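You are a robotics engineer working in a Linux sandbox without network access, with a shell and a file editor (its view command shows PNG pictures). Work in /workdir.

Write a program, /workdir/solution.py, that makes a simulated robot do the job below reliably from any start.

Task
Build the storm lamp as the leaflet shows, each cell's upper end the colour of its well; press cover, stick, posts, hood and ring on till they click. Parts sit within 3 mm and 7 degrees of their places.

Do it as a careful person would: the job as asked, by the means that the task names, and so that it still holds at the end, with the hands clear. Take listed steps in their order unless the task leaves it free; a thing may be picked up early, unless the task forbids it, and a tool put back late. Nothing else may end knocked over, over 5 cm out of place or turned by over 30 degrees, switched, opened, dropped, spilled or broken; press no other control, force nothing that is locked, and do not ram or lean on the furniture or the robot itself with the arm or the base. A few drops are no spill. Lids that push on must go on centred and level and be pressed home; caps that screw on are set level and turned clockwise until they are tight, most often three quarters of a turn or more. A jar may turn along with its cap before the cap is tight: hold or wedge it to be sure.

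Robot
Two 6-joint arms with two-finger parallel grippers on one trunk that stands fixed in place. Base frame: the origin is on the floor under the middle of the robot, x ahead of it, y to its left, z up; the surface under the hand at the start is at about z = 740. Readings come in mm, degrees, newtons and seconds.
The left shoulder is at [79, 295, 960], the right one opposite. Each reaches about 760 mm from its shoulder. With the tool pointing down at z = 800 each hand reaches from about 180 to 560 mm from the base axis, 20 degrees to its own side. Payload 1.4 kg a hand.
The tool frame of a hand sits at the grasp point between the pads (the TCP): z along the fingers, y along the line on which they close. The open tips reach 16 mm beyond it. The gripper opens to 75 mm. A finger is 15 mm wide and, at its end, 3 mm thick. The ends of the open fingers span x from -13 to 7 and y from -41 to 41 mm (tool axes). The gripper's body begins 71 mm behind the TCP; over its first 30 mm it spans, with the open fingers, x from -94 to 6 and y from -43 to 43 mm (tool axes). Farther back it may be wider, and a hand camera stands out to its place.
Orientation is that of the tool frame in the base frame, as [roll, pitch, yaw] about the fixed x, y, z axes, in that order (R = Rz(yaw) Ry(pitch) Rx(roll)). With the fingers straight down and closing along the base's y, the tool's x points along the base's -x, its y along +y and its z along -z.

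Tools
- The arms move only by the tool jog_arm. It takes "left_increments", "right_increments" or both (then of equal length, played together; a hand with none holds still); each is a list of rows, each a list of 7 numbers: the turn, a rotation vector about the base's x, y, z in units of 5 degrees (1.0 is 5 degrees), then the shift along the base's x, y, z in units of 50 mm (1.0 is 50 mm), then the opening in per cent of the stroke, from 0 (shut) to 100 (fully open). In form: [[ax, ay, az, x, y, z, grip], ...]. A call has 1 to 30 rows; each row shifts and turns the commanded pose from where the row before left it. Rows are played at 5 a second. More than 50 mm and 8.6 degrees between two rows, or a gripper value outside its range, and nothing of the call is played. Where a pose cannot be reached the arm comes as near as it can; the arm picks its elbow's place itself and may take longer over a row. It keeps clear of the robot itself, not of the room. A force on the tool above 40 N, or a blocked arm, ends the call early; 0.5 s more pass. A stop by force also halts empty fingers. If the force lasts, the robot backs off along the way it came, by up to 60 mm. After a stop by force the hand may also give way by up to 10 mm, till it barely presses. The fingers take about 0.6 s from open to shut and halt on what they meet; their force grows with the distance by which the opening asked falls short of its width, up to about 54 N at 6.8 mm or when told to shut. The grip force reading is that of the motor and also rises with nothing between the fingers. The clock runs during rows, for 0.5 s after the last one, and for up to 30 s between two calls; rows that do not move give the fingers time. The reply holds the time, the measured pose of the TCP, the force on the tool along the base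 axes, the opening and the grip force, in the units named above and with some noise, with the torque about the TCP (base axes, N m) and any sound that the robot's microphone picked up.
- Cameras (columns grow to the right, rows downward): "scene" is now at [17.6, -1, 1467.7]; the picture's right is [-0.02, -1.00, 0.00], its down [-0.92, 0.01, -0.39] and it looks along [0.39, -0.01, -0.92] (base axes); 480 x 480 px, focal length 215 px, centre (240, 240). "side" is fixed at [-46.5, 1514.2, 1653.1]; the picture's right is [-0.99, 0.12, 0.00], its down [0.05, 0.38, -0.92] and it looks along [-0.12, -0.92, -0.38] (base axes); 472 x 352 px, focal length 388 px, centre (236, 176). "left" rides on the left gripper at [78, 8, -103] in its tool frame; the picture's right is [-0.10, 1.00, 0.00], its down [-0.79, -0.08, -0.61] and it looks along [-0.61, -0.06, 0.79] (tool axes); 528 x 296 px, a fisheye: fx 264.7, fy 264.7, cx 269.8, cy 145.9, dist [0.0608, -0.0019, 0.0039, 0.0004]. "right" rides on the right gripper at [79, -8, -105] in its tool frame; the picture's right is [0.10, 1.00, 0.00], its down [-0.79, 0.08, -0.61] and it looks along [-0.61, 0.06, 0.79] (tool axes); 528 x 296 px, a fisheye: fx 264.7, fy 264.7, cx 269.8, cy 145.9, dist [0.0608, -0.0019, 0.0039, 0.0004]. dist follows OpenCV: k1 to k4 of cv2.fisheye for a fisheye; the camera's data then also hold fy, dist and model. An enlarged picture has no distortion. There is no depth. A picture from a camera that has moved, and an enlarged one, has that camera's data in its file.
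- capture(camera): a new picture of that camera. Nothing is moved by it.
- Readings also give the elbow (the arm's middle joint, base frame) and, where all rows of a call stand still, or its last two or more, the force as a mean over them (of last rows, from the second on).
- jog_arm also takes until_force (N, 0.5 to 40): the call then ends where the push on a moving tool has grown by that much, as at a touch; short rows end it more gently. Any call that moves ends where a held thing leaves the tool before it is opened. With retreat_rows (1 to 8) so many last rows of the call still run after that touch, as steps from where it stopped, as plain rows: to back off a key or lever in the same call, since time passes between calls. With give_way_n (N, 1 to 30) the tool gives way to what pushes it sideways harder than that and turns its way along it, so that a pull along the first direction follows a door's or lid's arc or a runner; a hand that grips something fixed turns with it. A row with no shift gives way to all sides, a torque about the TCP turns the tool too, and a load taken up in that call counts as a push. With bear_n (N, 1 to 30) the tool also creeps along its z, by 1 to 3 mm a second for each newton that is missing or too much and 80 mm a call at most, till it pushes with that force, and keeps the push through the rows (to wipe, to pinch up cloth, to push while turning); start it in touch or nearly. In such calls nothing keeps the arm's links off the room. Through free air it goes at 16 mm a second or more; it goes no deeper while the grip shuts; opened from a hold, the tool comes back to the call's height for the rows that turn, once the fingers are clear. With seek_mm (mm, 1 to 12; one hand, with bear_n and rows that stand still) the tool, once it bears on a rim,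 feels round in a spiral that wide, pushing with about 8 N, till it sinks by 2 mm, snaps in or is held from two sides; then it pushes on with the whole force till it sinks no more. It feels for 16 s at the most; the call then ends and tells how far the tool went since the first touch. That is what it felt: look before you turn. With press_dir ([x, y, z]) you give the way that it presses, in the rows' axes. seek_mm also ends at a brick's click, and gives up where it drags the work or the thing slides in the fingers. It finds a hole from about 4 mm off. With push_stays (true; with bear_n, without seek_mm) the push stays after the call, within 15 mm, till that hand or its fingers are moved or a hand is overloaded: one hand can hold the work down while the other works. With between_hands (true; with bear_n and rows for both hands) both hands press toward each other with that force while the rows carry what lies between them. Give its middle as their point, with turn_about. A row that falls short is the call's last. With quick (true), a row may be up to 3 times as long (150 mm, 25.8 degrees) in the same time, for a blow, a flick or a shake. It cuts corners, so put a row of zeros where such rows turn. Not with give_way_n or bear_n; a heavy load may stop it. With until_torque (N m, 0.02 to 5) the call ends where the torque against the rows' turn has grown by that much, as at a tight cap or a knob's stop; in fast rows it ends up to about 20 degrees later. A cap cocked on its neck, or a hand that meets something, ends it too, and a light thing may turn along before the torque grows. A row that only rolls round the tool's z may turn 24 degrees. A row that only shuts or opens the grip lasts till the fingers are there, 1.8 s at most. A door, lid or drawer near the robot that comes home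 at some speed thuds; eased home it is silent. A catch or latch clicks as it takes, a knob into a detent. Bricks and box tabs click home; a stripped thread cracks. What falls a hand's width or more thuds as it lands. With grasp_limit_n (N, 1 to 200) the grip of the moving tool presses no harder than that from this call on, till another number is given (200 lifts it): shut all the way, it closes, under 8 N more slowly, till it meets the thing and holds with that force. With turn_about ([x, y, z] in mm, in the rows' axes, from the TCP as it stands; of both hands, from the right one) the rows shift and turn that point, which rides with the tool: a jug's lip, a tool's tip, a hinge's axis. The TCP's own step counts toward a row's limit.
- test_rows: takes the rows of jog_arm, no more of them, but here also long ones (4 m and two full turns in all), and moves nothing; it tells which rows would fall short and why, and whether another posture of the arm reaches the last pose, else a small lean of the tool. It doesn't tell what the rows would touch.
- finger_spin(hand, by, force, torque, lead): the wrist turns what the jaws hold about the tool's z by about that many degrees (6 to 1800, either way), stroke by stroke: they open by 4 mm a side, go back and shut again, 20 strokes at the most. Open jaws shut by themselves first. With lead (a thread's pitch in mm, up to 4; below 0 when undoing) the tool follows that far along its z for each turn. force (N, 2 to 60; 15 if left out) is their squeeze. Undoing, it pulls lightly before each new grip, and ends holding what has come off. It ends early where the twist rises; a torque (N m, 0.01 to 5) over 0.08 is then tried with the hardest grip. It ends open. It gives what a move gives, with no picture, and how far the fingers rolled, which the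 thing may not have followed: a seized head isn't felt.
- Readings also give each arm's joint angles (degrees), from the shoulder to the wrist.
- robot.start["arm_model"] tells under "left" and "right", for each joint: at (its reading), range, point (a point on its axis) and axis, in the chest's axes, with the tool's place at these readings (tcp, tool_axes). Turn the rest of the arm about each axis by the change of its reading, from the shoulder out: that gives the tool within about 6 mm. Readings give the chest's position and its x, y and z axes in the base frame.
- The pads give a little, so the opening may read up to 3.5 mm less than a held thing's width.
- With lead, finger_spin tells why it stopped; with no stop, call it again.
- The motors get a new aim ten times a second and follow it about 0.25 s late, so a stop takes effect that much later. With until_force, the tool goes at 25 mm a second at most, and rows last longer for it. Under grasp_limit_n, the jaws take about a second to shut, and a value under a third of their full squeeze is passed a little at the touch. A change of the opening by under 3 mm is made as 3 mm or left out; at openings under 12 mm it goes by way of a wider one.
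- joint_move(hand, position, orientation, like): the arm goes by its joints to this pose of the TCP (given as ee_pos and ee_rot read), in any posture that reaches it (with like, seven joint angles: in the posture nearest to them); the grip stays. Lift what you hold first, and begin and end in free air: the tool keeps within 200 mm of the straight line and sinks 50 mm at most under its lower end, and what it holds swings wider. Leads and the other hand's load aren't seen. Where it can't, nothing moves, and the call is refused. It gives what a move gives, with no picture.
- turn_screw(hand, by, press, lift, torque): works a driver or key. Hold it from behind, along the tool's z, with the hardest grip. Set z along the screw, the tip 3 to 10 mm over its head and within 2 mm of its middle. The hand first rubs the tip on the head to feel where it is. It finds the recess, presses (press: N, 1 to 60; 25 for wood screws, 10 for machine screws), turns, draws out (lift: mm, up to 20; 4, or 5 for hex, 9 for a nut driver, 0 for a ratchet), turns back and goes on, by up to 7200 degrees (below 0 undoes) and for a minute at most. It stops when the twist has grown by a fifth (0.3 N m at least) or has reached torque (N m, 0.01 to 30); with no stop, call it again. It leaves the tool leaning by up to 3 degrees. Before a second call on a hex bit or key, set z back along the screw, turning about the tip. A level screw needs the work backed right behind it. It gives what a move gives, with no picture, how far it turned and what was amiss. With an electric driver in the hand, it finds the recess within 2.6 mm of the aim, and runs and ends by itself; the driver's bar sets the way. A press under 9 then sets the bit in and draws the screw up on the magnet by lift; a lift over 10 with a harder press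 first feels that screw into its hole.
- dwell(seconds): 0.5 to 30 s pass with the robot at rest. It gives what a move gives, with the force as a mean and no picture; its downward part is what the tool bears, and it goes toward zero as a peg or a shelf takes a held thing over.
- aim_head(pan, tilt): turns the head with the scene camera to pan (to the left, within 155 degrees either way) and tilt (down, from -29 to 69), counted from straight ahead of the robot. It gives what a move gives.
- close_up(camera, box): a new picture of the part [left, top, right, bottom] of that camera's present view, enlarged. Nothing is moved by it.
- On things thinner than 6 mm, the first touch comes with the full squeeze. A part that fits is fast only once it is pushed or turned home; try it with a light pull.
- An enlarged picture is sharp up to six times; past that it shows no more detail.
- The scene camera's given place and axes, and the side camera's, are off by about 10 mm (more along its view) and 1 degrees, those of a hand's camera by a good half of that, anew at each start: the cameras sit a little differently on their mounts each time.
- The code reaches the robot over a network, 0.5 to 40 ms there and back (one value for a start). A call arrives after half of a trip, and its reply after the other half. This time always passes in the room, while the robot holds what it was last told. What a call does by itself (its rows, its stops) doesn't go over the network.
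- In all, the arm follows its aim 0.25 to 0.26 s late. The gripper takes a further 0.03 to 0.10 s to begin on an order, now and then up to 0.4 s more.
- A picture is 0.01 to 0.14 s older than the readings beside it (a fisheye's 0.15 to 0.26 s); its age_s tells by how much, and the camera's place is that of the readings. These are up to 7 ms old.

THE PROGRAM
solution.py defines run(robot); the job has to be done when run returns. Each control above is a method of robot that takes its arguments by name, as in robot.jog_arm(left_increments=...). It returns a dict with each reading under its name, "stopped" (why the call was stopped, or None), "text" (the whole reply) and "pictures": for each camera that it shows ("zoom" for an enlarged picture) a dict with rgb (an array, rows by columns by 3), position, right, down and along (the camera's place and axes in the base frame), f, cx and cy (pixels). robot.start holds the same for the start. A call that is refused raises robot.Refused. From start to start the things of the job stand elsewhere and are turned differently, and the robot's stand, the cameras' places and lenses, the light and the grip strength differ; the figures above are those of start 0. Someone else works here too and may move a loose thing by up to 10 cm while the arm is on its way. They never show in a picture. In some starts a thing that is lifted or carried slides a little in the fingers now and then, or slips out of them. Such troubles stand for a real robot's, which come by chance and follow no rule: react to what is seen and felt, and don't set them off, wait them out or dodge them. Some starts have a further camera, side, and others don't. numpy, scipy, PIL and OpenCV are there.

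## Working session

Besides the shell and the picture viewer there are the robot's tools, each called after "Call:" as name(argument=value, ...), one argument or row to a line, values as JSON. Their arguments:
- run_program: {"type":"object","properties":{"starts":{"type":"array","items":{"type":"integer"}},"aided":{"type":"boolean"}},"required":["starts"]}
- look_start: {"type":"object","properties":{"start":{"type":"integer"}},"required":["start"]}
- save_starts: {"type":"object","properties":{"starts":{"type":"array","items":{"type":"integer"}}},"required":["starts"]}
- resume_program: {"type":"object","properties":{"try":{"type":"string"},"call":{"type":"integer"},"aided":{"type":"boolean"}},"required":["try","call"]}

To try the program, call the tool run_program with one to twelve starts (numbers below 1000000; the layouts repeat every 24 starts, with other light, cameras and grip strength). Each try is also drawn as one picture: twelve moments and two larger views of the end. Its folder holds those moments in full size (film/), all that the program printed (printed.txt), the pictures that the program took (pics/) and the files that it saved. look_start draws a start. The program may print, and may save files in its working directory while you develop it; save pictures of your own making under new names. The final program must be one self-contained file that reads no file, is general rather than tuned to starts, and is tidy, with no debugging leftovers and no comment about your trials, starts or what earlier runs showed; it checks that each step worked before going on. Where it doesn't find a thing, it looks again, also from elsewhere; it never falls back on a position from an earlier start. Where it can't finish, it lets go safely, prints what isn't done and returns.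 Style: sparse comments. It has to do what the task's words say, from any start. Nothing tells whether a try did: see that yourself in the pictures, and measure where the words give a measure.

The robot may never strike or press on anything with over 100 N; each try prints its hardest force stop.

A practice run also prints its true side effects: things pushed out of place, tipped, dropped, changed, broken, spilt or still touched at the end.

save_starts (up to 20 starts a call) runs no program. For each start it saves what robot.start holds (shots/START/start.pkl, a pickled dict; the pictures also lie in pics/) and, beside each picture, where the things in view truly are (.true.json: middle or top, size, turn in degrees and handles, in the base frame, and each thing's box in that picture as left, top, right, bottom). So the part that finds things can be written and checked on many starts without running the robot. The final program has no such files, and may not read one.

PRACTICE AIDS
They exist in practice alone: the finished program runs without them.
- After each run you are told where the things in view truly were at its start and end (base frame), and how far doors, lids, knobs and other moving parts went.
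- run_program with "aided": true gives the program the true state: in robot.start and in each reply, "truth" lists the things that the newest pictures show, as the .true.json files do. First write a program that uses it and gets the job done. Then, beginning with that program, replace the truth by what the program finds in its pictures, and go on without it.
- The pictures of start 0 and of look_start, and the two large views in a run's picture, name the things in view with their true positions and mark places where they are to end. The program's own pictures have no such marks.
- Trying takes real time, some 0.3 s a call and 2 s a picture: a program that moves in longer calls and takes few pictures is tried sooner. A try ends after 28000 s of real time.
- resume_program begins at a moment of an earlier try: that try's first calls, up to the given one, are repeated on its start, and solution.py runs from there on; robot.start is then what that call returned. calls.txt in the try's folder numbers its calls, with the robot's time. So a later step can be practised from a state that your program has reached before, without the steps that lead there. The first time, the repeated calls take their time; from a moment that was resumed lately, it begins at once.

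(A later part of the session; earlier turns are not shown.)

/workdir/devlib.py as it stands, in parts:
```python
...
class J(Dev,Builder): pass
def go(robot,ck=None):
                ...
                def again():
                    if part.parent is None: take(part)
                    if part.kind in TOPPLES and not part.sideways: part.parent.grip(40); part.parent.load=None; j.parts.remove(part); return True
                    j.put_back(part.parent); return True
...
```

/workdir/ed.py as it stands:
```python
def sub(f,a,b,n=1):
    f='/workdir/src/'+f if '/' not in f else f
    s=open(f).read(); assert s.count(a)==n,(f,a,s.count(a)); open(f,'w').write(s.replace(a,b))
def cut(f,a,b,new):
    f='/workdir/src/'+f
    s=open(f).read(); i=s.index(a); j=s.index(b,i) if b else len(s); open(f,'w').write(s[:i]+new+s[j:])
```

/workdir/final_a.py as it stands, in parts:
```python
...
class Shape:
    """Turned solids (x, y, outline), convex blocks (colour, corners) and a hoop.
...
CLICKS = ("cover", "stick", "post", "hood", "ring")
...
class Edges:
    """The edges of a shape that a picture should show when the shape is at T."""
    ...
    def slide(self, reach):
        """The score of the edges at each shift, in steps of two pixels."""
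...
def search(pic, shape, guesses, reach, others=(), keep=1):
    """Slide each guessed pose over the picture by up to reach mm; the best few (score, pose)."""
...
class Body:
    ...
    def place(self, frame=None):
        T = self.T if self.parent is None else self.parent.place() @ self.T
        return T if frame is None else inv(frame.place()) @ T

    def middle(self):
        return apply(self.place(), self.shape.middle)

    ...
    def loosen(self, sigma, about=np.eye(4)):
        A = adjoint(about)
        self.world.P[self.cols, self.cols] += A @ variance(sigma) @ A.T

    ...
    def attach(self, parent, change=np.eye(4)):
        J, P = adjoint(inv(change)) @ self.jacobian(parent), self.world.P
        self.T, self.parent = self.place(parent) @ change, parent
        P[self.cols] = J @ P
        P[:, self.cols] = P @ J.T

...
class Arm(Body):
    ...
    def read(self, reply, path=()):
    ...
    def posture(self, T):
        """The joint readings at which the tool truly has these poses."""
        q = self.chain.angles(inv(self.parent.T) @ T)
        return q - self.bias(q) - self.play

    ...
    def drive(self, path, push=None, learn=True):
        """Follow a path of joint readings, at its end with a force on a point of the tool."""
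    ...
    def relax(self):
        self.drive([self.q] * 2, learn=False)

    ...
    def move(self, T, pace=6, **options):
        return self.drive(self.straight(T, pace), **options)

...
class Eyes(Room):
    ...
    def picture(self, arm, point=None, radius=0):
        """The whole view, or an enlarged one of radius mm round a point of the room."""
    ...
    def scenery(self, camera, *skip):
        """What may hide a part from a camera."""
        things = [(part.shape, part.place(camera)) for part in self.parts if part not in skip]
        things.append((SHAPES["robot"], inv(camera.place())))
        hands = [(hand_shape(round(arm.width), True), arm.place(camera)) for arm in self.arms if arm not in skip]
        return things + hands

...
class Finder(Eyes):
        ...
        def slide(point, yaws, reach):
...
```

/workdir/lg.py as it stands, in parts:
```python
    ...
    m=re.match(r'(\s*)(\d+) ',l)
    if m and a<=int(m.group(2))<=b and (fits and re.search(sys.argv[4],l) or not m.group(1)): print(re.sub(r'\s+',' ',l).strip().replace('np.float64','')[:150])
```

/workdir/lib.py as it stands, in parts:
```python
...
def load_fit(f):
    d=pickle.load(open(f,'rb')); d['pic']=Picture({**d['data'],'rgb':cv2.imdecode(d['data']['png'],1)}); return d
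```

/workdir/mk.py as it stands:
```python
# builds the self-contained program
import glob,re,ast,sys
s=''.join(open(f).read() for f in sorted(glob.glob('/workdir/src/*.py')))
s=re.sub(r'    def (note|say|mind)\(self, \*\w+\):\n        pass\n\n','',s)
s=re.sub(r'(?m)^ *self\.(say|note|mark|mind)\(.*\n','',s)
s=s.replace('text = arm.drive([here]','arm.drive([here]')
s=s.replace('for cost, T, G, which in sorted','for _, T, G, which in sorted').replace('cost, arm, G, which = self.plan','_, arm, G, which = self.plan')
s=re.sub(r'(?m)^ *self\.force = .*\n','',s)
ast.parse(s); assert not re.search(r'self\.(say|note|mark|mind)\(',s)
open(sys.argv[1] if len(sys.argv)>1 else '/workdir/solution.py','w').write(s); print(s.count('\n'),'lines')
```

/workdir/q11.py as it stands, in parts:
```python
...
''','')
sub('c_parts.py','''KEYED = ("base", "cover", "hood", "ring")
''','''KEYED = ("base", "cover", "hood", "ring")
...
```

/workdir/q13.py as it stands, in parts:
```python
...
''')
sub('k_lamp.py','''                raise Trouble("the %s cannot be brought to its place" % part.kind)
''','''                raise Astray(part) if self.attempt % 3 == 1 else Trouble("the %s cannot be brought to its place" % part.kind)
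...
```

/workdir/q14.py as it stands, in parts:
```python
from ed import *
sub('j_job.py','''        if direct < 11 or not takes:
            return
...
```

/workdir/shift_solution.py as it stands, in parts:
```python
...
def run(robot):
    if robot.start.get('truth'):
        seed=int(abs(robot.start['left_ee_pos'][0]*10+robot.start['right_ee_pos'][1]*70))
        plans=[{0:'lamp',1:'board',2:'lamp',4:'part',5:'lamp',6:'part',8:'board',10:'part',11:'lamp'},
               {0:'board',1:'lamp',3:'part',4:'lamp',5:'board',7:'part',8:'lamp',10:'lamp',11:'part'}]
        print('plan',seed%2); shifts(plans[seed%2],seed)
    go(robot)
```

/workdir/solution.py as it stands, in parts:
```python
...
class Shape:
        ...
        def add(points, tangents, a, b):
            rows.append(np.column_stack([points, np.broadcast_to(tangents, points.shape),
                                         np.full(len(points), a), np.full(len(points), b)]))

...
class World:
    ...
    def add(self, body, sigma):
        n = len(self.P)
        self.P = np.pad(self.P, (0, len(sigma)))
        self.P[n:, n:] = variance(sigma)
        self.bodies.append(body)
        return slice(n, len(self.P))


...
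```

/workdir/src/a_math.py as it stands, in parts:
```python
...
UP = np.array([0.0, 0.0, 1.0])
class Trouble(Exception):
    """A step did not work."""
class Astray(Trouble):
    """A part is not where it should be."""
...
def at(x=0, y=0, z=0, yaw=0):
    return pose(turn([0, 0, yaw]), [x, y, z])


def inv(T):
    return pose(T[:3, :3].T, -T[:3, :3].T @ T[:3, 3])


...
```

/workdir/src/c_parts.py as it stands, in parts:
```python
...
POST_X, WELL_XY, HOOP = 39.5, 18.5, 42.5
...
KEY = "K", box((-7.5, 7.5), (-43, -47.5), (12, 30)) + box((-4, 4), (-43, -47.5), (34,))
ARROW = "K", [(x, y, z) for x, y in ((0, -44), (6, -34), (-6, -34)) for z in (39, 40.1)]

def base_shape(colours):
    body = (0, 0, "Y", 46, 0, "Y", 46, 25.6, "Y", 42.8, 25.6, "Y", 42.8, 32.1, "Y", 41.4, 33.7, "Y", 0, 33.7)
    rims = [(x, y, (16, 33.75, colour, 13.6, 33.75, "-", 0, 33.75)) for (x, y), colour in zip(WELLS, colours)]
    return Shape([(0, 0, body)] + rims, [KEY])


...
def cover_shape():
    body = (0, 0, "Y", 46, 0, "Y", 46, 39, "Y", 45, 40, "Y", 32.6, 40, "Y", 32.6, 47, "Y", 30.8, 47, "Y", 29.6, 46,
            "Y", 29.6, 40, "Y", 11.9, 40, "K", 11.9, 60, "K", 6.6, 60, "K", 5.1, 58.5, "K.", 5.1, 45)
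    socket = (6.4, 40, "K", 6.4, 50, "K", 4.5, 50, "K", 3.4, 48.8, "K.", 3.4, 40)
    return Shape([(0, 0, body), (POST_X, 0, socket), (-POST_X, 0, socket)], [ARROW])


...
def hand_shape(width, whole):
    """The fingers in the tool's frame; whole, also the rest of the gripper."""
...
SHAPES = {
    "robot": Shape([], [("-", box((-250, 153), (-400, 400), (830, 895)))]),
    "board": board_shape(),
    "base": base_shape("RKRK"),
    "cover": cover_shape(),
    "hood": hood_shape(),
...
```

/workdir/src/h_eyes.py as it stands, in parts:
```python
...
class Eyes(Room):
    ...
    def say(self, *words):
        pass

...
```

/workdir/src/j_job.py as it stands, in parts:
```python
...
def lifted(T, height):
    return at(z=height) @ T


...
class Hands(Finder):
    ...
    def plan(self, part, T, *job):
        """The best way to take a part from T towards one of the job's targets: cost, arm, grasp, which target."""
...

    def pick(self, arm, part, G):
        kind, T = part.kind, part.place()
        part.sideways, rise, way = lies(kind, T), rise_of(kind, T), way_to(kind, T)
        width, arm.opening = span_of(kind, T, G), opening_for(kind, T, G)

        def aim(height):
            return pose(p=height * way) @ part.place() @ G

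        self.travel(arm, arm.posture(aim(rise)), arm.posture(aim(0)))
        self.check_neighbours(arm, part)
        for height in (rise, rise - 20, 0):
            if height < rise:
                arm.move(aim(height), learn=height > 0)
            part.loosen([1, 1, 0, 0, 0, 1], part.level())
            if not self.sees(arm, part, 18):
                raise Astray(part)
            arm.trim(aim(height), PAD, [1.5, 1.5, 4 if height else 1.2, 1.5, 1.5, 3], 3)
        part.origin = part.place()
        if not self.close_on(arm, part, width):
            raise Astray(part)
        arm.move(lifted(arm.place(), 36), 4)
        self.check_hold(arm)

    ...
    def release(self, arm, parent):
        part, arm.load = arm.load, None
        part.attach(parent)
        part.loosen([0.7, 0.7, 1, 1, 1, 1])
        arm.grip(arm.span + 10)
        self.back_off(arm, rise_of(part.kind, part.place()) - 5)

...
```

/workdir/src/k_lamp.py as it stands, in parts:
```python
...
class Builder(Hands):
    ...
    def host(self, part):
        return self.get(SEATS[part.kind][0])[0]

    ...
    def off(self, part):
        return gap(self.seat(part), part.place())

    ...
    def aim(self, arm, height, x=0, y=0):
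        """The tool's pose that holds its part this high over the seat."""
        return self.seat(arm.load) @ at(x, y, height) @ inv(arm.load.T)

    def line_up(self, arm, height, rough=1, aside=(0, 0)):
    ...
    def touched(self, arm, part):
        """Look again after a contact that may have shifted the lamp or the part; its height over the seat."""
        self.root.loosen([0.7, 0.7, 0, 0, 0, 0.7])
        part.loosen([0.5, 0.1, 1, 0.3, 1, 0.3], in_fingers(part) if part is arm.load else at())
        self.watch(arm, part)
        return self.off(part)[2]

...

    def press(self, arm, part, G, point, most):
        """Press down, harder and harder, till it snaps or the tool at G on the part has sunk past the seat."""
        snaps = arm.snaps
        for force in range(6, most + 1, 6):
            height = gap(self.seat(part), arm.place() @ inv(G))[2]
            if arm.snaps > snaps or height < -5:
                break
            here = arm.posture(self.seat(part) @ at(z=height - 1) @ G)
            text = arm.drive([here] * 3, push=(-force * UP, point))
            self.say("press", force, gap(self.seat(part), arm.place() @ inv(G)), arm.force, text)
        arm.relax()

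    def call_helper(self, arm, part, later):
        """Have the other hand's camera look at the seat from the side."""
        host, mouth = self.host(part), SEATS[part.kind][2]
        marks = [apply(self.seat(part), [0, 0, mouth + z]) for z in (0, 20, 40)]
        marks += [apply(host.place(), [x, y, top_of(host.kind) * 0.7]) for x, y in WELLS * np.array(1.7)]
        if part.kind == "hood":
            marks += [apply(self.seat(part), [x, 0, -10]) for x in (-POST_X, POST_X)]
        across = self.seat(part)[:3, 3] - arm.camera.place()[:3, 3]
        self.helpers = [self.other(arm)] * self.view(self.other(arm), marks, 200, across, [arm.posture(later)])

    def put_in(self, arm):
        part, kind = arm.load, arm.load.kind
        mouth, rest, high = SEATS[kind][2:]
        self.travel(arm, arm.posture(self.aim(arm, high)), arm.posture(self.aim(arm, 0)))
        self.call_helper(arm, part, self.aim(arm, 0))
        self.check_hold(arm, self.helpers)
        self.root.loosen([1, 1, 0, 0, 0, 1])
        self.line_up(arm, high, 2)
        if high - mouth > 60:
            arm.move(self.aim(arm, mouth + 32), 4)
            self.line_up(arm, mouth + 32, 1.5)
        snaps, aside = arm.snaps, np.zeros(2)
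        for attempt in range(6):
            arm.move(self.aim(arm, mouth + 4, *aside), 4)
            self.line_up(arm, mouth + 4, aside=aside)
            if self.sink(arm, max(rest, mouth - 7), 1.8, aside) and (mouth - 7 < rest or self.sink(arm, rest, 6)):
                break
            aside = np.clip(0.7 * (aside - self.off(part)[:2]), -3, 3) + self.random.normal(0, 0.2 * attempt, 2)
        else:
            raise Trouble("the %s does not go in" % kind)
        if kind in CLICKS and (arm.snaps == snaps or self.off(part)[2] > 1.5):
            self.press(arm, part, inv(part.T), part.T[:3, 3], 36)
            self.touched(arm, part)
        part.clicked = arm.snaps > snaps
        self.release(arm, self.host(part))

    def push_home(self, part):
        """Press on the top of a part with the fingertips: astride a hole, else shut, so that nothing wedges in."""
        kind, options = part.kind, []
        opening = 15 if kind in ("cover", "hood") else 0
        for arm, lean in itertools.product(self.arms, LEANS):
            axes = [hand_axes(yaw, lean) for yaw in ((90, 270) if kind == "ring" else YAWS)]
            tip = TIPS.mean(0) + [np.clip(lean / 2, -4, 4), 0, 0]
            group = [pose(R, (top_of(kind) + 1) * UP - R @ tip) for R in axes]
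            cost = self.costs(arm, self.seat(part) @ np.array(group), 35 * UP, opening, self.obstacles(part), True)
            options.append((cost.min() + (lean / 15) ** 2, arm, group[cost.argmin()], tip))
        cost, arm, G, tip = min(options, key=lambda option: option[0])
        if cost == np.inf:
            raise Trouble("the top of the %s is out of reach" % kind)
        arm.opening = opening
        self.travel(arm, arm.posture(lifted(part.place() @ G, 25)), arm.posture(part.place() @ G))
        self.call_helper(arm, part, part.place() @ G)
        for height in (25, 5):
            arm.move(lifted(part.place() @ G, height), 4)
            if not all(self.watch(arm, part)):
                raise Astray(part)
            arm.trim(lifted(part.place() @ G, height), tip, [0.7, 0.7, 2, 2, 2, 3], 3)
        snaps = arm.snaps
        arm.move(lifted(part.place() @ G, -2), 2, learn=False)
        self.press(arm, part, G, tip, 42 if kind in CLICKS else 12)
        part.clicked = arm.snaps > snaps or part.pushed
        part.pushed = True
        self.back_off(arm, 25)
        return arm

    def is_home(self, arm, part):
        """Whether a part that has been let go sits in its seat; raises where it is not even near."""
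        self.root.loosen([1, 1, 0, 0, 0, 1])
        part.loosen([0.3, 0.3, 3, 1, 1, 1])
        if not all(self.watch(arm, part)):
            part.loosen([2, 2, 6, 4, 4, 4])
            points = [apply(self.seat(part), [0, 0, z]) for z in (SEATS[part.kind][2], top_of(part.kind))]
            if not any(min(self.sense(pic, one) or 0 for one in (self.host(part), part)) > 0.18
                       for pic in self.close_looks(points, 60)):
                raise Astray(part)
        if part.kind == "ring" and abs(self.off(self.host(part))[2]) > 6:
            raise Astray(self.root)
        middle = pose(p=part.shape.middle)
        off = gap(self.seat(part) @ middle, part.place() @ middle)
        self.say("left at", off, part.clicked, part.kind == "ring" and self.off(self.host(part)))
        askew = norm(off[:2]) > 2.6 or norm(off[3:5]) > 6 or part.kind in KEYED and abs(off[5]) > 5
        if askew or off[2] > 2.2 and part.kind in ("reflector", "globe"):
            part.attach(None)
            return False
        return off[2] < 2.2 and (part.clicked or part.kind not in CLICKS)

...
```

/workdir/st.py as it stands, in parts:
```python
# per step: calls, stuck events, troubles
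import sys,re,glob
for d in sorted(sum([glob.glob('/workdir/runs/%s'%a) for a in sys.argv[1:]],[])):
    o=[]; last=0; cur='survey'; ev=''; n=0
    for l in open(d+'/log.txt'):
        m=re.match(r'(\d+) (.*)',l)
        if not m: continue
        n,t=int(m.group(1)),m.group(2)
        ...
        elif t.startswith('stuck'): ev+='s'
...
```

```bash
cd /workdir; python - <<'E'
from ed import *
sub('c_parts.py','''def base_shape(colours):''','''def marked_shape(body, turned, block):
    """A round body with marks on it that tell how it is turned."""
    shape = Shape([(0, 0, body)] + turned, [block])
    shape.marks = Shape(turned, [block])
    return shape


def base_shape(colours):''')
sub('c_parts.py','return Shape([(0, 0, body)] + rims, [KEY])','return marked_shape(body, rims, KEY)')
sub('c_parts.py','return Shape([(0, 0, body), (POST_X, 0, socket), (-POST_X, 0, socket)], [ARROW])','return marked_shape(body, [(POST_X, 0, socket), (-POST_X, 0, socket)], ARROW)')
E
cat > ty2.py <<'E'
from lib import *
import re,sys
yaws=np.arange(-60,61,3)
K=['c','c','c','c','cover','stick','refl','globe','post','post','hood','ring']
def evidence(d,kind,shape):
    key=[k for k in d['parts'] if k[0]==kind][0]; T0=d['parts'][key]
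    others=[(SHAPES[k[0]],S) for k,S in d['parts'].items() if k!=key]+[(hand_shape(w,True),S) for w,S in d['hands']]
    out=[]
    for y in yaws:
        T=T0@at(yaw=y); e=Edges(d['pic'],shape.marks,T,others+[(shape,T)],8)
        out.append((e.slide(1).max(),len(e.u),e.mm))
    return np.array(out)
R=[]
for run in sys.argv[2:]:
    L=open('runs/%s/log.txt'%run).read()
    w=re.findall(r'wells \[(.*?)\]',L)
    if not w: continue
    red=np.array([float(x) for x in w[-1].split()]); base=base_shape(['R' if v>np.median(red) else 'K' for v in red])
    for s in range(12):
        m=re.search(r'(\d+) ===== s%d '%s,L)
        if not m: continue
        m2=re.search(r'(\d+) +off',L[m.end():])
        if not m2: continue
        n=int(m2.group(1)); kind='base' if s<5 else 'cover'
        ev=[evidence(load_fit(f),kind,base if s<5 else SHAPES['cover']) for f in ['runs/%s/fits/%04d.pkl'%(run,k) for k in (n-1,n)] if os.path.exists(f)]
        R.append((run,s,n,ev))
pickle.dump(R,open(sys.argv[1],'wb'))
E
(python ty2.py /tmp/ya.pkl 044_start43 044_start67 035_start{48,49,50,51,52,53} 036_start14 038_start12 038_start14 &  python ty2.py /tmp/yb.pkl 035_start{54,55,56,57,58,59} 037_start{5,10,17,21} 038_start15; wait) 2>&1 | tail -5
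cat > ty3.py <<'E'
import pickle,numpy as np
R=pickle.load(open('/tmp/ya.pkl','rb'))+pickle.load(open('/tmp/yb.pkl','rb'))
yaws=np.arange(-60,61,3); near=np.abs(yaws)<=3
for name,lo,hi in (('base',0,5),('cover',5,12)):
  for bar in (0.2,0.25):
    rows=[]
    for run,s,n,ev in R:
        if not lo<=s<hi or not ev: continue
        v=sum((e[:,0]-bar)*e[:,1]*e[:,2]*8 for e in ev); far=np.abs(yaws)>=9
        i=np.where(far,v,-1e9).argmax()
        rows.append((v[i]-v[near].max(),run,s,n,len(ev),round(v[near].max(),1),round(v[i],1),yaws[i],round(np.median(v[far]),1)))
    rows.sort(reverse=True)
    print(name,bar,len(rows),'near pct',np.percentile([r[5] for r in rows],[2,10,50,90]).round(1),'gain over median far',np.percentile([r[5]-r[8] for r in rows],[2,10,50,90]).round(1))
    for r in rows[:10]: print('  %.1f'%r[0],*r[1:])
E
python ty3.py
```

```text
base 0.2 110 near pct [-136.1  122.2  343.9  516.2] gain over median far [-10.9 127.4 396.  624.8]
  50.3 038_start12 1 247 2 -168.6 -118.3 -48 -136.5
  37.7 038_start15 2 252 2 -127.8 -90.2 -48 -116.0
  35.6 038_start15 0 127 2 -152.1 -116.5 39 -147.2
  31.6 038_start14 4 434 2 -75.0 -43.3 -39 -54.0
  29.3 036_start14 4 411 2 -67.0 -37.6 54 -60.0
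  13.5 038_start12 4 445 2 -51.7 -38.1 -9 -48.4
  10.7 036_start14 1 202 2 -137.9 -127.2 -9 -160.4
  10.2 038_start14 1 207 2 -107.0 -96.8 54 -130.8
  -39.6 044_start43 4 330 2 77.2 37.6 9 -3.2
  -72.9 037_start10 4 349 2 86.2 13.3 -9 -15.3
base 0.25 110 near pct [-195.4  100.7  298.1  446.9] gain over median far [-12.8 126.1 389.7 620.7]
  54.9 038_start12 1 247 2 -226.4 -171.4 -48 -191.8
  43.2 038_start14 4 434 2 -106.1 -62.9 -39 -77.2
  41.8 038_start15 2 252 2 -170.3 -128.5 -48 -156.7
  37.4 036_start14 4 411 2 -91.1 -53.7 54 -82.0
  36.3 038_start15 0 127 2 -218.6 -182.3 39 -214.8
  15.5 038_start14 1 207 2 -170.1 -154.6 54 -191.4
  14.8 038_start12 4 445 2 -75.8 -61.0 -9 -73.4
  14.0 036_start14 1 202 2 -200.9 -186.9 -9 -219.6
  -37.5 044_start43 4 330 2 63.8 26.3 9 -15.6
  -68.4 037_start10 4 349 2 67.9 -0.5 -9 -27.6
cover 0.2 144 near pct [-49.7   0.   45.6  79.6] gain over median far [ -4.5   1.8  83.  136.5]
  107.1 044_start43 8 832 2 -50.2 56.9 27 -37.5
  97.0 044_start43 6 701 2 -53.7 43.3 27 -46.5
  89.4 044_start43 7 777 2 -46.5 42.9 27 -31.1
  29.1 038_start15 5 444 2 -77.0 -47.9 57 -78.8
  18.5 038_start12 8 778 2 -39.9 -21.3 -51 -36.1
  18.2 036_start14 8 757 2 -49.6 -31.5 39 -47.4
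  8.3 038_start14 8 696 2 -46.9 -38.6 39 -48.2
  4.1 038_start15 11 889 2 -4.1 0.0 -60 0.0
  1.8 035_start55 11 687 2 -1.8 0.0 27 -4.3
  0.6 038_start14 10 828 2 -17.1 -16.5 -9 -52.6
cover 0.25 144 near pct [-69.6   0.   29.3  55.4] gain over median far [ -7.7   1.6  84.6 135.4]
  109.1 044_start43 8 832 2 -69.9 39.2 27 -54.8
  101.2 044_start43 6 701 2 -79.2 22.0 27 -67.5
  94.5 044_start43 7 777 2 -64.8 29.7 27 -48.4
  38.4 038_start15 5 444 2 -102.9 -64.5 60 -104.2
  24.9 038_start12 8 778 2 -54.8 -29.9 -51 -47.8
  22.2 036_start14 8 757 2 -69.6 -47.4 39 -65.9
  11.0 038_start14 8 696 2 -64.1 -53.1 39 -64.9
  5.2 038_start15 11 889 2 -5.2 0.0 -60 0.0
  2.7 035_start55 11 687 2 -2.7 0.0 27 -6.0
  0.8 038_start14 10 828 2 -23.2 -22.4 -9 -68.6
```

```bash
cd /workdir; python - <<'E'
from ed import *
sub('j_job.py','''    def pick(self, arm, part, G):
        kind, T''','''    def take_hold(self, arm, part, G):
        kind, T''')
sub('j_job.py','''            raise Astray(part)
        arm.move(lifted(arm.place(), 36), 4)
''','''            raise Astray(part)

    def pick(self, arm, part, G):
        self.take_hold(arm, part, G)
        arm.move(lifted(arm.place(), 36), 4)
''')
cut('k_lamp.py','    def press(self','    def call_helper','''    def press(self, arm, most):
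        """Press the held part down, harder and harder, till it snaps or sinks more than the arm's flex explains."""
        part, snaps = arm.load, arm.snaps
        for force in range(6, most + 1, 6):
            height = self.off(part)[2]
            if arm.snaps > snaps or height < -3 - 0.4 * force:
                break
            text = arm.drive([arm.posture(self.aim(arm, height - 1))] * 3, push=(-force * UP, part.T[:3, 3]))
            self.say("press", force, self.off(part), arm.force, text)
        arm.relax()
        self.touched(arm, part)

    def check_turn(self, arm):
        """The lamp is round and may be turned unnoticed: follow its marks where they clearly show elsewhere."""
        root, shown = self.root, dict.fromkeys(range(-60, 61, 3), 0)
        for eye in [arm] + self.helpers:
            pic, others = self.picture(eye, root.middle(), 75), self.scenery(eye.camera, root)
            for yaw in shown:
                T = root.place(eye.camera) @ at(yaw=yaw)
                edges = Edges(pic, root.shape.marks, T, others + [(root.shape, T)], 8)
                shown[yaw] += (edges.slide(1).max() - 0.2) * len(edges.u) * 8 * edges.mm
        yaw = max(shown, key=shown.get)
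        self.say("turn", yaw, shown[yaw], shown[0])
        if abs(yaw) > 6 and shown[yaw] > max(10, shown[0] + 45):
            root.attach(None, at(yaw=yaw))
            root.loosen([1, 1, 0, 0, 0, 3])
            raise Trouble("the lamp has been turned")

''')
sub('k_lamp.py','''        self.line_up(arm, high, 2)
''','''        self.line_up(arm, high, 2)
        self.check_turn(arm)
''')
sub('k_lamp.py','''            self.press(arm, part, inv(part.T), part.T[:3, 3], 36)
            self.touched(arm, part)
''','''            self.press(arm, 36)
''')
cut('k_lamp.py','    def push_home(self','    def is_home','''    def push_home(self, part):
        """Take hold of a part that is not quite home, and press it again."""
        _, arm, G, _ = self.plan(part, part.place(), [part.place()], 5, True)
        if arm is None:
            raise Trouble("the %s cannot be reached" % part.kind)
        self.take_hold(arm, part, G)
        self.call_helper(arm, part, arm.place())
        self.touched(arm, part)
        snaps = arm.snaps
        self.press(arm, 42 if part.kind in CLICKS else 18)
        part.clicked, part.pushed = arm.snaps > snaps or part.pushed, True
        self.release(arm, self.host(part))
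        return arm

''')
sub('./mk.py',"s=s.replace('text = arm.drive([here]','arm.drive([here]')","s=s.replace('text = arm.drive([arm.posture','arm.drive([arm.posture')")
E
grep -n "def stand" -A10 src/i_find.py; grep -n "def lamp" -A8 src/k_lamp.py
```

```text
145:    def stand(self, part, T, spread):
146-        part.put(None, T, [0] * 6)
147-        loose = 3 if self.over_board(T[:3, 3]) and part.kind != "board" or lies(part.kind, T) else 0.2
148-        part.loosen([spread, spread, loose / 2, loose, loose, 6], part.level())
149-
150-    def scan(self, pic, spot, kinds):
151-        for group in [kind for kind in kinds if kind == "board"], [kind for kind in kinds if kind != "board"]:
152-            finds = []
153-            for kind in group:
154-                unsure = [part for part in self.parts if kind == "board" or part.kind != "board"]
155-                rest, span = LYING[kind] if kind == "ring" else at(), 2 if kind == "board" else 1
15:    def lamp(self):
16-        """The lamp's root, then what is built onto it and is not shut in."""
17-        built = [self.root]
18-        for part in built:
19-            built += [one for one in self.parts if one.parent is part and one.kind != "base"]
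20-        return built
21-
22-    def seat(self, part):
23-        return self.host(part).place() @ part.seat
```

```bash
cd /workdir; cat > push_solution.py <<'E'
import sys; sys.path.insert(0,'/workdir')
from devlib import *
def run(robot):
    press,put_in,done=J.press,J.put_in,set()
    rng=np.random.default_rng(int(abs(robot.start['left_ee_pos'][0])*10))
    def p(j,arm,most):
        if arm.load not in done:
            done.add(arm.load); return j.say('SKIP press')
        return press(j,arm,most)
    turns={int(rng.integers(0,4)),4,int(rng.integers(8,10)),10}
    def g(j,arm):
        k=12-len(j.todo)
        if k in turns:
            turns.remove(k); y=rng.uniform(14,40)*rng.choice([-1,1]); j.root.T=j.root.T@at(yaw=y); j.say('INJECT turn',float(y))
        return put_in(j,arm)
    J.press,J.put_in=p,g
    go(robot)
E
python mk.py final_b.py; python lint.py final_b.py; cp push_solution.py solution.py
```

```text
2320 lines
unused def run 2312
unused const _
long []
blank runs [] trailing []
```

Call:
run_program(
  starts=[19,43,5,12],
  aided=true,
)

```text
start 19: the program ran to its end; ended at 1836 s after 1227 calls; force stops 0; side effects: none; picture: runs/045_start19/film.png
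truly, at the start (base frame, mm): lamp base middle [450.0, -57.0, 757.0], turned 83.0 degrees; lamp cell middle [306.0, 147.0, 770.0], turned 90.0 degrees; lamp cell middle [297.0, 207.0, 765.0], turned -47.0 degrees; lamp cell middle [306.0, 67.0, 770.0], turned 90.0 degrees; lamp cell middle [371.0, 67.0, 770.0], turned 90.0 degrees; reflector middle [352.0, -336.0, 753.0], turned -96.0 degrees; clear globe middle [505.0, -350.0, 784.0], turned 117.0 degrees; cell cover middle [318.0, -221.0, 770.0], turned -138.0 degrees; light stick middle [506.0, 147.0, 781.0], turned -90.0 degrees; guard post middle [441.0, 147.0, 798.0], turned -90.0 degrees; guard post middle [441.0, 67.0, 798.0], turned -90.0 degrees; lamp hood middle [489.0, -206.0, 756.0], turned -45.0 degrees; carrying ring middle [487.0, 295.0, 748.0], turned -102.0 degrees; lamp parts board middle [406.0, 107.0, 749.0], turned -90.0 degrees; cross divider middle [310.0, 435.0, 782.0], turned -90.0 degrees; cross divider middle [362.0, 435.0, 782.0], turned -90.0 degrees
truly, at the end (base frame, mm): lamp base middle [449.0, -58.0, 757.0], turned 84.0 degrees; lamp cell middle [432.0, -38.0, 771.0], turned 36.0 degrees; lamp cell middle [465.0, -78.0, 771.0], turned -86.0 degrees; lamp cell middle [429.0, -75.0, 771.0], turned 67.0 degrees; lamp cell middle [469.0, -42.0, 771.0], turned 68.0 degrees; clear globe middle [448.0, -58.0, 851.0], turned 153.0 degrees; cell cover middle [449.0, -58.0, 796.0], turned 83.0 degrees; light stick middle [449.0, -58.0, 850.0], turned -157.0 degrees; guard post middle [444.0, -97.0, 856.0], turned -52.0 degrees; guard post middle [454.0, -19.0, 856.0], turned -53.0 degrees; lamp hood middle [449.0, -58.0, 912.0], turned -97.0 degrees; carrying ring middle [449.0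, -58.0, 949.0], turned -97.0 degrees; cross divider middle [362.0, 435.0, 782.0], turned -90.0 degrees; cross divider middle [414.0, 435.0, 782.0], turned -90.0 degrees; cross divider middle [310.0, 435.0, 782.0], turned -90.0 degrees; short mould wall middle [470.0, 435.0, 771.0], turned -90.0 degrees
DONE 1223
troubles: ['160 TROUBLE the lamp has been turned', '303 TROUBLE the lamp has been turned', '576 TROUBLE the lamp has been turned', '879 TROUBLE the hood does not go in', '1020 TROUBLE the hood does not go in', '1058 TROUBLE the lamp has been turned']

start 43: the program ran to its end; ended at 1787 s after 1183 calls; force stops 0; side effects: none; picture: runs/045_start43/film.png
truly, at the start (base frame, mm): lamp base middle [450.0, -57.0, 757.0], turned 83.0 degrees; lamp cell middle [306.0, 147.0, 770.0], turned 90.0 degrees; lamp cell middle [297.0, 207.0, 765.0], turned -47.0 degrees; lamp cell middle [306.0, 67.0, 770.0], turned 90.0 degrees; lamp cell middle [371.0, 67.0, 770.0], turned 90.0 degrees; reflector middle [352.0, -336.0, 753.0], turned -96.0 degrees; clear globe middle [505.0, -350.0, 784.0], turned 117.0 degrees; cell cover middle [318.0, -221.0, 770.0], turned -138.0 degrees; light stick middle [506.0, 147.0, 781.0], turned -90.0 degrees; guard post middle [441.0, 147.0, 798.0], turned -90.0 degrees; guard post middle [441.0, 67.0, 798.0], turned -90.0 degrees; lamp hood middle [489.0, -206.0, 756.0], turned -45.0 degrees; carrying ring middle [487.0, 295.0, 748.0], turned -102.0 degrees; lamp parts board middle [406.0, 107.0, 749.0], turned -90.0 degrees; cross divider middle [310.0, 435.0, 782.0], turned -90.0 degrees; cross divider middle [362.0, 435.0, 782.0], turned -90.0 degrees
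truly, at the end (base frame, mm): lamp base middle [448.0, -56.0, 757.0], turned 83.0 degrees; lamp cell middle [431.0, -35.0, 771.0], turned 52.0 degrees; lamp cell middle [463.0, -76.0, 771.0], turned -40.0 degrees; lamp cell middle [426.0, -72.0, 771.0], turned 67.0 degrees; lamp cell middle [468.0, -39.0, 771.0], turned 66.0 degrees; clear globe middle [448.0, -55.0, 851.0], turned 153.0 degrees; cell cover middle [447.0, -56.0, 796.0], turned 82.0 degrees; light stick middle [447.0, -56.0, 850.0], turned -67.0 degrees; guard post middle [442.0, -95.0, 856.0], turned -52.0 degrees; guard post middle [453.0, -16.0, 856.0], turned -53.0 degrees; lamp hood middle [447.0, -56.0, 912.0], turned -97.0 degrees; carrying ring middle [447.0, -56.0, 949.0], turned -97.0 degrees; cross divider middle [362.0, 435.0, 782.0], turned -90.0 degrees; cross divider middle [414.0, 435.0, 782.0], turned -90.0 degrees; cross divider middle [310.0, 435.0, 782.0], turned -90.0 degrees; short mould wall middle [470.0, 435.0, 771.0], turned -90.0 degrees
DONE 1179
troubles: ['109 TROUBLE the lamp has been turned', '334 TROUBLE the lamp has been turned', '708 TROUBLE the lamp has been turned', '971 TROUBLE the hood does not go in', '986 TROUBLE the lamp has been turned']

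start 5: the program ran to its end; ended at 1478 s after 967 calls; force stops 0; side effects: none; picture: runs/045_start5/film.png
truly, at the start (base frame, mm): lamp base middle [501.0, -60.0, 757.0], turned -87.0 degrees; lamp cell middle [371.0, -30.0, 765.0], turned -120.0 degrees; lamp cell middle [511.0, 301.0, 765.0], turned -34.0 degrees; lamp cell middle [363.0, 66.0, 770.0], turned 87.0 degrees; lamp cell middle [428.0, 62.0, 770.0], turned 87.0 degrees; reflector middle [461.0, -384.0, 753.0], turned -162.0 degrees; clear globe middle [586.0, -309.0, 784.0], turned 178.0 degrees; cell cover middle [372.0, -223.0, 770.0], turned -109.0 degrees; light stick middle [567.0, 134.0, 781.0], turned -93.0 degrees; guard post middle [502.0, 138.0, 798.0], turned -93.0 degrees; guard post middle [498.0, 58.0, 798.0], turned -93.0 degrees; lamp hood middle [540.0, -195.0, 756.0], turned -40.0 degrees; carrying ring middle [416.0, 250.0, 748.0], turned -53.0 degrees; lamp parts board middle [465.0, 100.0, 749.0], turned -93.0 degrees; cross divider middle [360.0, 435.0, 782.0], turned -90.0 degrees; cross divider middle [412.0, 435.0, 782.0], turned -90.0 degrees
truly, at the end (base frame, mm): lamp base middle [498.0, -58.0, 757.0], turned -88.0 degrees; lamp cell middle [479.0, -41.0, 771.0], turned -133.0 degrees; lamp cell middle [518.0, -76.0, 771.0], turned -92.0 degrees; lamp cell middle [481.0, -77.0, 771.0], turned 59.0 degrees; lamp cell middle [517.0, -39.0, 771.0], turned 73.0 degrees; clear globe middle [498.0, -58.0, 851.0], turned -150.0 degrees; cell cover middle [498.0, -58.0, 796.0], turned -88.0 degrees; light stick middle [498.0, -58.0, 850.0], turned -119.0 degrees; guard post middle [497.0, -19.0, 856.0], turned -163.0 degrees; guard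 post middle [500.0, -98.0, 856.0], turned -43.0 degrees; lamp hood middle [498.0, -58.0, 912.0], turned -88.0 degrees; carrying ring middle [498.0, -58.0, 949.0], turned -88.0 degrees; cross divider middle [360.0, 435.0, 782.0], turned -90.0 degrees; cross divider middle [412.0, 435.0, 782.0], turned -90.0 degrees; cross divider middle [464.0, 435.0, 782.0], turned -90.0 degrees; short mould wall middle [520.0, 435.0, 771.0], turned -90.0 degrees
DONE 962
troubles: ['338 TROUBLE the lamp has been turned', '608 TROUBLE the lamp has been turned', '789 TROUBLE the lamp has been turned']

start 12: the program ran to its end; ended at 1565 s after 1010 calls; force stops 0; side effects: none; picture: runs/045_start12/film.png
truly, at the start (base frame, mm): lamp base middle [434.0, -49.0, 757.0], turned -59.0 degrees; lamp cell middle [308.0, 239.0, 765.0], turned 48.0 degrees; lamp cell middle [336.0, 20.0, 765.0], turned 133.0 degrees; lamp cell middle [277.0, 87.0, 770.0], turned 92.0 degrees; lamp cell middle [342.0, 90.0, 770.0], turned 92.0 degrees; reflector middle [248.0, -323.0, 753.0], turned 168.0 degrees; clear globe middle [478.0, -296.0, 784.0], turned -88.0 degrees; cell cover middle [352.0, -429.0, 770.0], turned 172.0 degrees; light stick middle [474.0, 174.0, 781.0], turned -88.0 degrees; guard post middle [409.0, 172.0, 798.0], turned -88.0 degrees; guard post middle [412.0, 92.0, 798.0], turned -88.0 degrees; lamp hood middle [364.0, -199.0, 756.0], turned -74.0 degrees; carrying ring middle [263.0, -57.0, 748.0], turned 129.0 degrees; lamp parts board middle [375.0, 131.0, 749.0], turned -88.0 degrees; storm lamp leaflet middle [624.0, -48.0, 873.0], turned -90.0 degrees; cross divider middle [312.0, 435.0, 782.0], turned -90.0 degrees
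truly, at the end (base frame, mm): lamp base middle [434.0, -50.0, 757.0], turned -60.0 degrees; lamp cell middle [460.0, -57.0, 771.0], turned -13.0 degrees; lamp cell middle [410.0, -43.0, 771.0], turned 163.0 degrees; lamp cell middle [443.0, -25.0, 771.0], turned 77.0 degrees; lamp cell middle [428.0, -75.0, 771.0], turned 61.0 degrees; clear globe middle [434.0, -50.0, 851.0], turned -58.0 degrees; cell cover middle [435.0, -50.0, 796.0], turned -60.0 degrees; light stick middle [435.0, -50.0, 850.0], turned -166.0 degrees; guard post middle [415.0, -15.0, 856.0], turned -135.0 degrees; guard post middle [454.0, -84.0, 856.0], turned 180.0 degrees; lamp hood middle [435.0, -50.0, 912.0], turned -60.0 degrees; carrying ring middle [435.0, -50.0, 949.0], turned -60.0 degrees; cross divider middle [364.0, 435.0, 782.0], turned -90.0 degrees; short mould wall middle [420.0, 435.0, 771.0], turned -90.0 degrees; cross divider middle [312.0, 435.0, 782.0], turned -90.0 degrees; short mould wall middle [478.0, 435.0, 771.0], turned -90.0 degrees
DONE 1005
troubles: ['347 TROUBLE the lamp has been turned', '404 TROUBLE the lamp has been turned', '744 TROUBLE the lamp has been turned', '837 TROUBLE the lamp has been turned']
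```

```bash
cd /workdir; cp final_b.py solution.py
for s in 19 43 5 12; do echo == $s; grep -E "^[0-9]+ (turn|INJECT|TROUBLE|=====)" runs/045_start$s/log.txt | sed 's/ t=.*//; s/=====//; s/the lamp has been turned/T/' | cut -d' ' -f2- | tr '\n' ';'; echo; done; python ps.py '045*' | sed 's/np.float64//g' | cut -c1-220; python st.py '045*'
```

```text
== 19
 s0;turn 0 421.91663 421.91663; s1;INJECT turn 22.64;turn -21 390.8905 -24.375204;TROUBLE T;turn 0 446.85156 446.85156; s2;turn 0 350.59448 350.59448; s3;turn 0 266.3222 266.3222; s4;INJECT turn 38.64;turn -39 102.210365 -30.95036;TROUBLE T;turn 0 117.0778 117.0778; s5;turn 0 53.731483 53.731483; s6;turn 0 74.645004 74.645004; s7;turn 0 61.027767 61.027767; s8;INJECT turn -14.14;turn 15 40.16233 -19.87579;TROUBLE T;turn 0 40.212082 40.212082; s9;turn 0 58.191086 58.191086; s10;INJECT turn 21.24;turn -21 16.114061 -16.616186;TROUBLE the hood does not go in;turn -21 16.623901 -16.324207;TROUBLE the hood does not go in;turn -21 36.95692 -25.54501;TROUBLE T;turn 0 34.273556 34.273556; s11;turn 0 31.093801 31.093801; s12;
== 43
 s0;INJECT turn -39.40;turn 39 422.07193 -143.27214;TROUBLE T;turn 0 404.98218 404.98218; s1;turn 0 456.0886 456.0886; s2;turn 0 350.28467 350.28467; s3;turn 0 232.11633 232.11633; s4;INJECT turn -22.42;turn 24 67.22979 -16.211124;TROUBLE T;turn 0 88.412155 88.412155; s5;turn 0 70.291664 70.291664; s6;turn 0 69.556725 69.556725; s7;turn 0 61.26401 61.26401; s8;turn 0 33.70393 33.70393; s9;INJECT turn 16.34;turn -18 56.64456 -30.432335;TROUBLE T;turn 0 59.69141 59.69141; s10;INJECT turn -25.93;turn 24 17.120745 -12.522097;TROUBLE the hood does not go in;turn 21 34.109367 -15.663355;TROUBLE T;turn 0 24.402658 24.402658; s11;turn 0 18.201921 18.201921; s12;
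== 5
 s0;INJECT turn -16.53;turn 0 347.90994 347.90994; s1;turn 0 445.1999 445.1999; s2;turn 0 318.53052 318.53052; s3;turn 0 348.68195 348.68195; s4;INJECT turn -33.64;turn 33 133.43542 -43.54408;TROUBLE T;turn 0 145.19928 145.19928; s5;turn 0 64.03921 64.03921; s6;turn 0 73.11296 73.11296; s7;turn 0 36.331608 36.331608; s8;INJECT turn -19.56;turn 18 82.44722 -41.30108;TROUBLE T;turn 0 85.90275 85.90275; s9;turn 0 56.669956 56.669956; s10;INJECT turn 28.21;turn -27 28.699358 -30.38788;TROUBLE T;turn 0 26.29879 26.29879; s11;turn -24 0.0 -0.47838265; s12;
== 12
 s0;turn 0 532.9354 532.9354; s1;turn 0 369.14774 369.14774; s2;turn 0 295.05603 295.05603; s3;INJECT turn 29.51;turn -30 297.42993 -61.517414;TROUBLE T;turn 0 354.24872 354.24872; s4;INJECT turn -33.57;turn 33 129.35779 -39.98439;TROUBLE T;turn 0 108.43011 108.43011; s5;turn 0 79.30552 79.30552; s6;turn 0 36.937855 36.937855; s7;turn 0 39.712643 39.712643; s8;turn 0 19.909151 19.909151; s9;INJECT turn -34.68;turn 36 50.80152 -36.623608;TROUBLE T;turn 0 86.21007 86.21007; s10;INJECT turn 33.53;turn -33 22.332848 -26.654453;TROUBLE T;turn 0 35.59805 35.59805; s11;turn 0 32.422432 32.422432; s12;
cover 4 snapped 4 Counter({24: 4})
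   height before the last step [-5.6, -3.8, -3.1, -1.1]
stick 4 snapped 4 Counter({24: 3, 18: 1})
   height before the last step [-1.0, -0.7, 2.6, 3.3]
post 8 snapped 8 Counter({12: 5, 18: 3})
   height before the last step [-2.7, -1.6, -1.3, -1.2, 0.3, 0.4, 1.0, 1.7]
hood 4 snapped 4 Counter({24: 3, 30: 1})
   height before the last step [-6.4, -4.9, -3.5, -1.9]
ring 4 snapped 4 Counter({24: 4})
   height before the last step [-4.1, -3.3, -2.7, -1.4]
045_start12 survey:165 s0:43. s1:56. s2:57. s3:60T. s4:86Ts.. s5:85.. s6:52. s7:41. s8:69.. s9:98T.. s10:89T.. s11:104.. s12:0
045_start19 survey:79 s0:54s. s1:55T. s2:42. s3:44. s4:106T.. s5:84.. s6:45. s7:40. s8:108Ts.. s9:62.. s10:412ssssssTssssssTT.. s11:92s.. s12:0
045_start43 survey:78 s0:60T. s1:50. s2:54. s3:64. s4:82T.. s5:88.. s6:51. s7:58. s8:89.. s9:135Tss.. s10:272ssssssTT.. s11:98.. s12:0
045_start5 survey:74 s0:66. s1:58. s2:60. s3:57. s4:97T.. s5:79s.. s6:50. s7:39. s8:100Ts.. s9:86.. s10:96T.. s11:100.. s12:0
```

```bash
cd /workdir; python - <<'E'
from ed import *
sub('k_lamp.py','max(10, shown[0] + 45)','max(8, shown[0] + 22)')
E
python mk.py; cp solution.py final_b.py; python lint.py solution.py
```

```text
2320 lines
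unused def run 2312
unused const _
long []
blank runs [] trailing []
```

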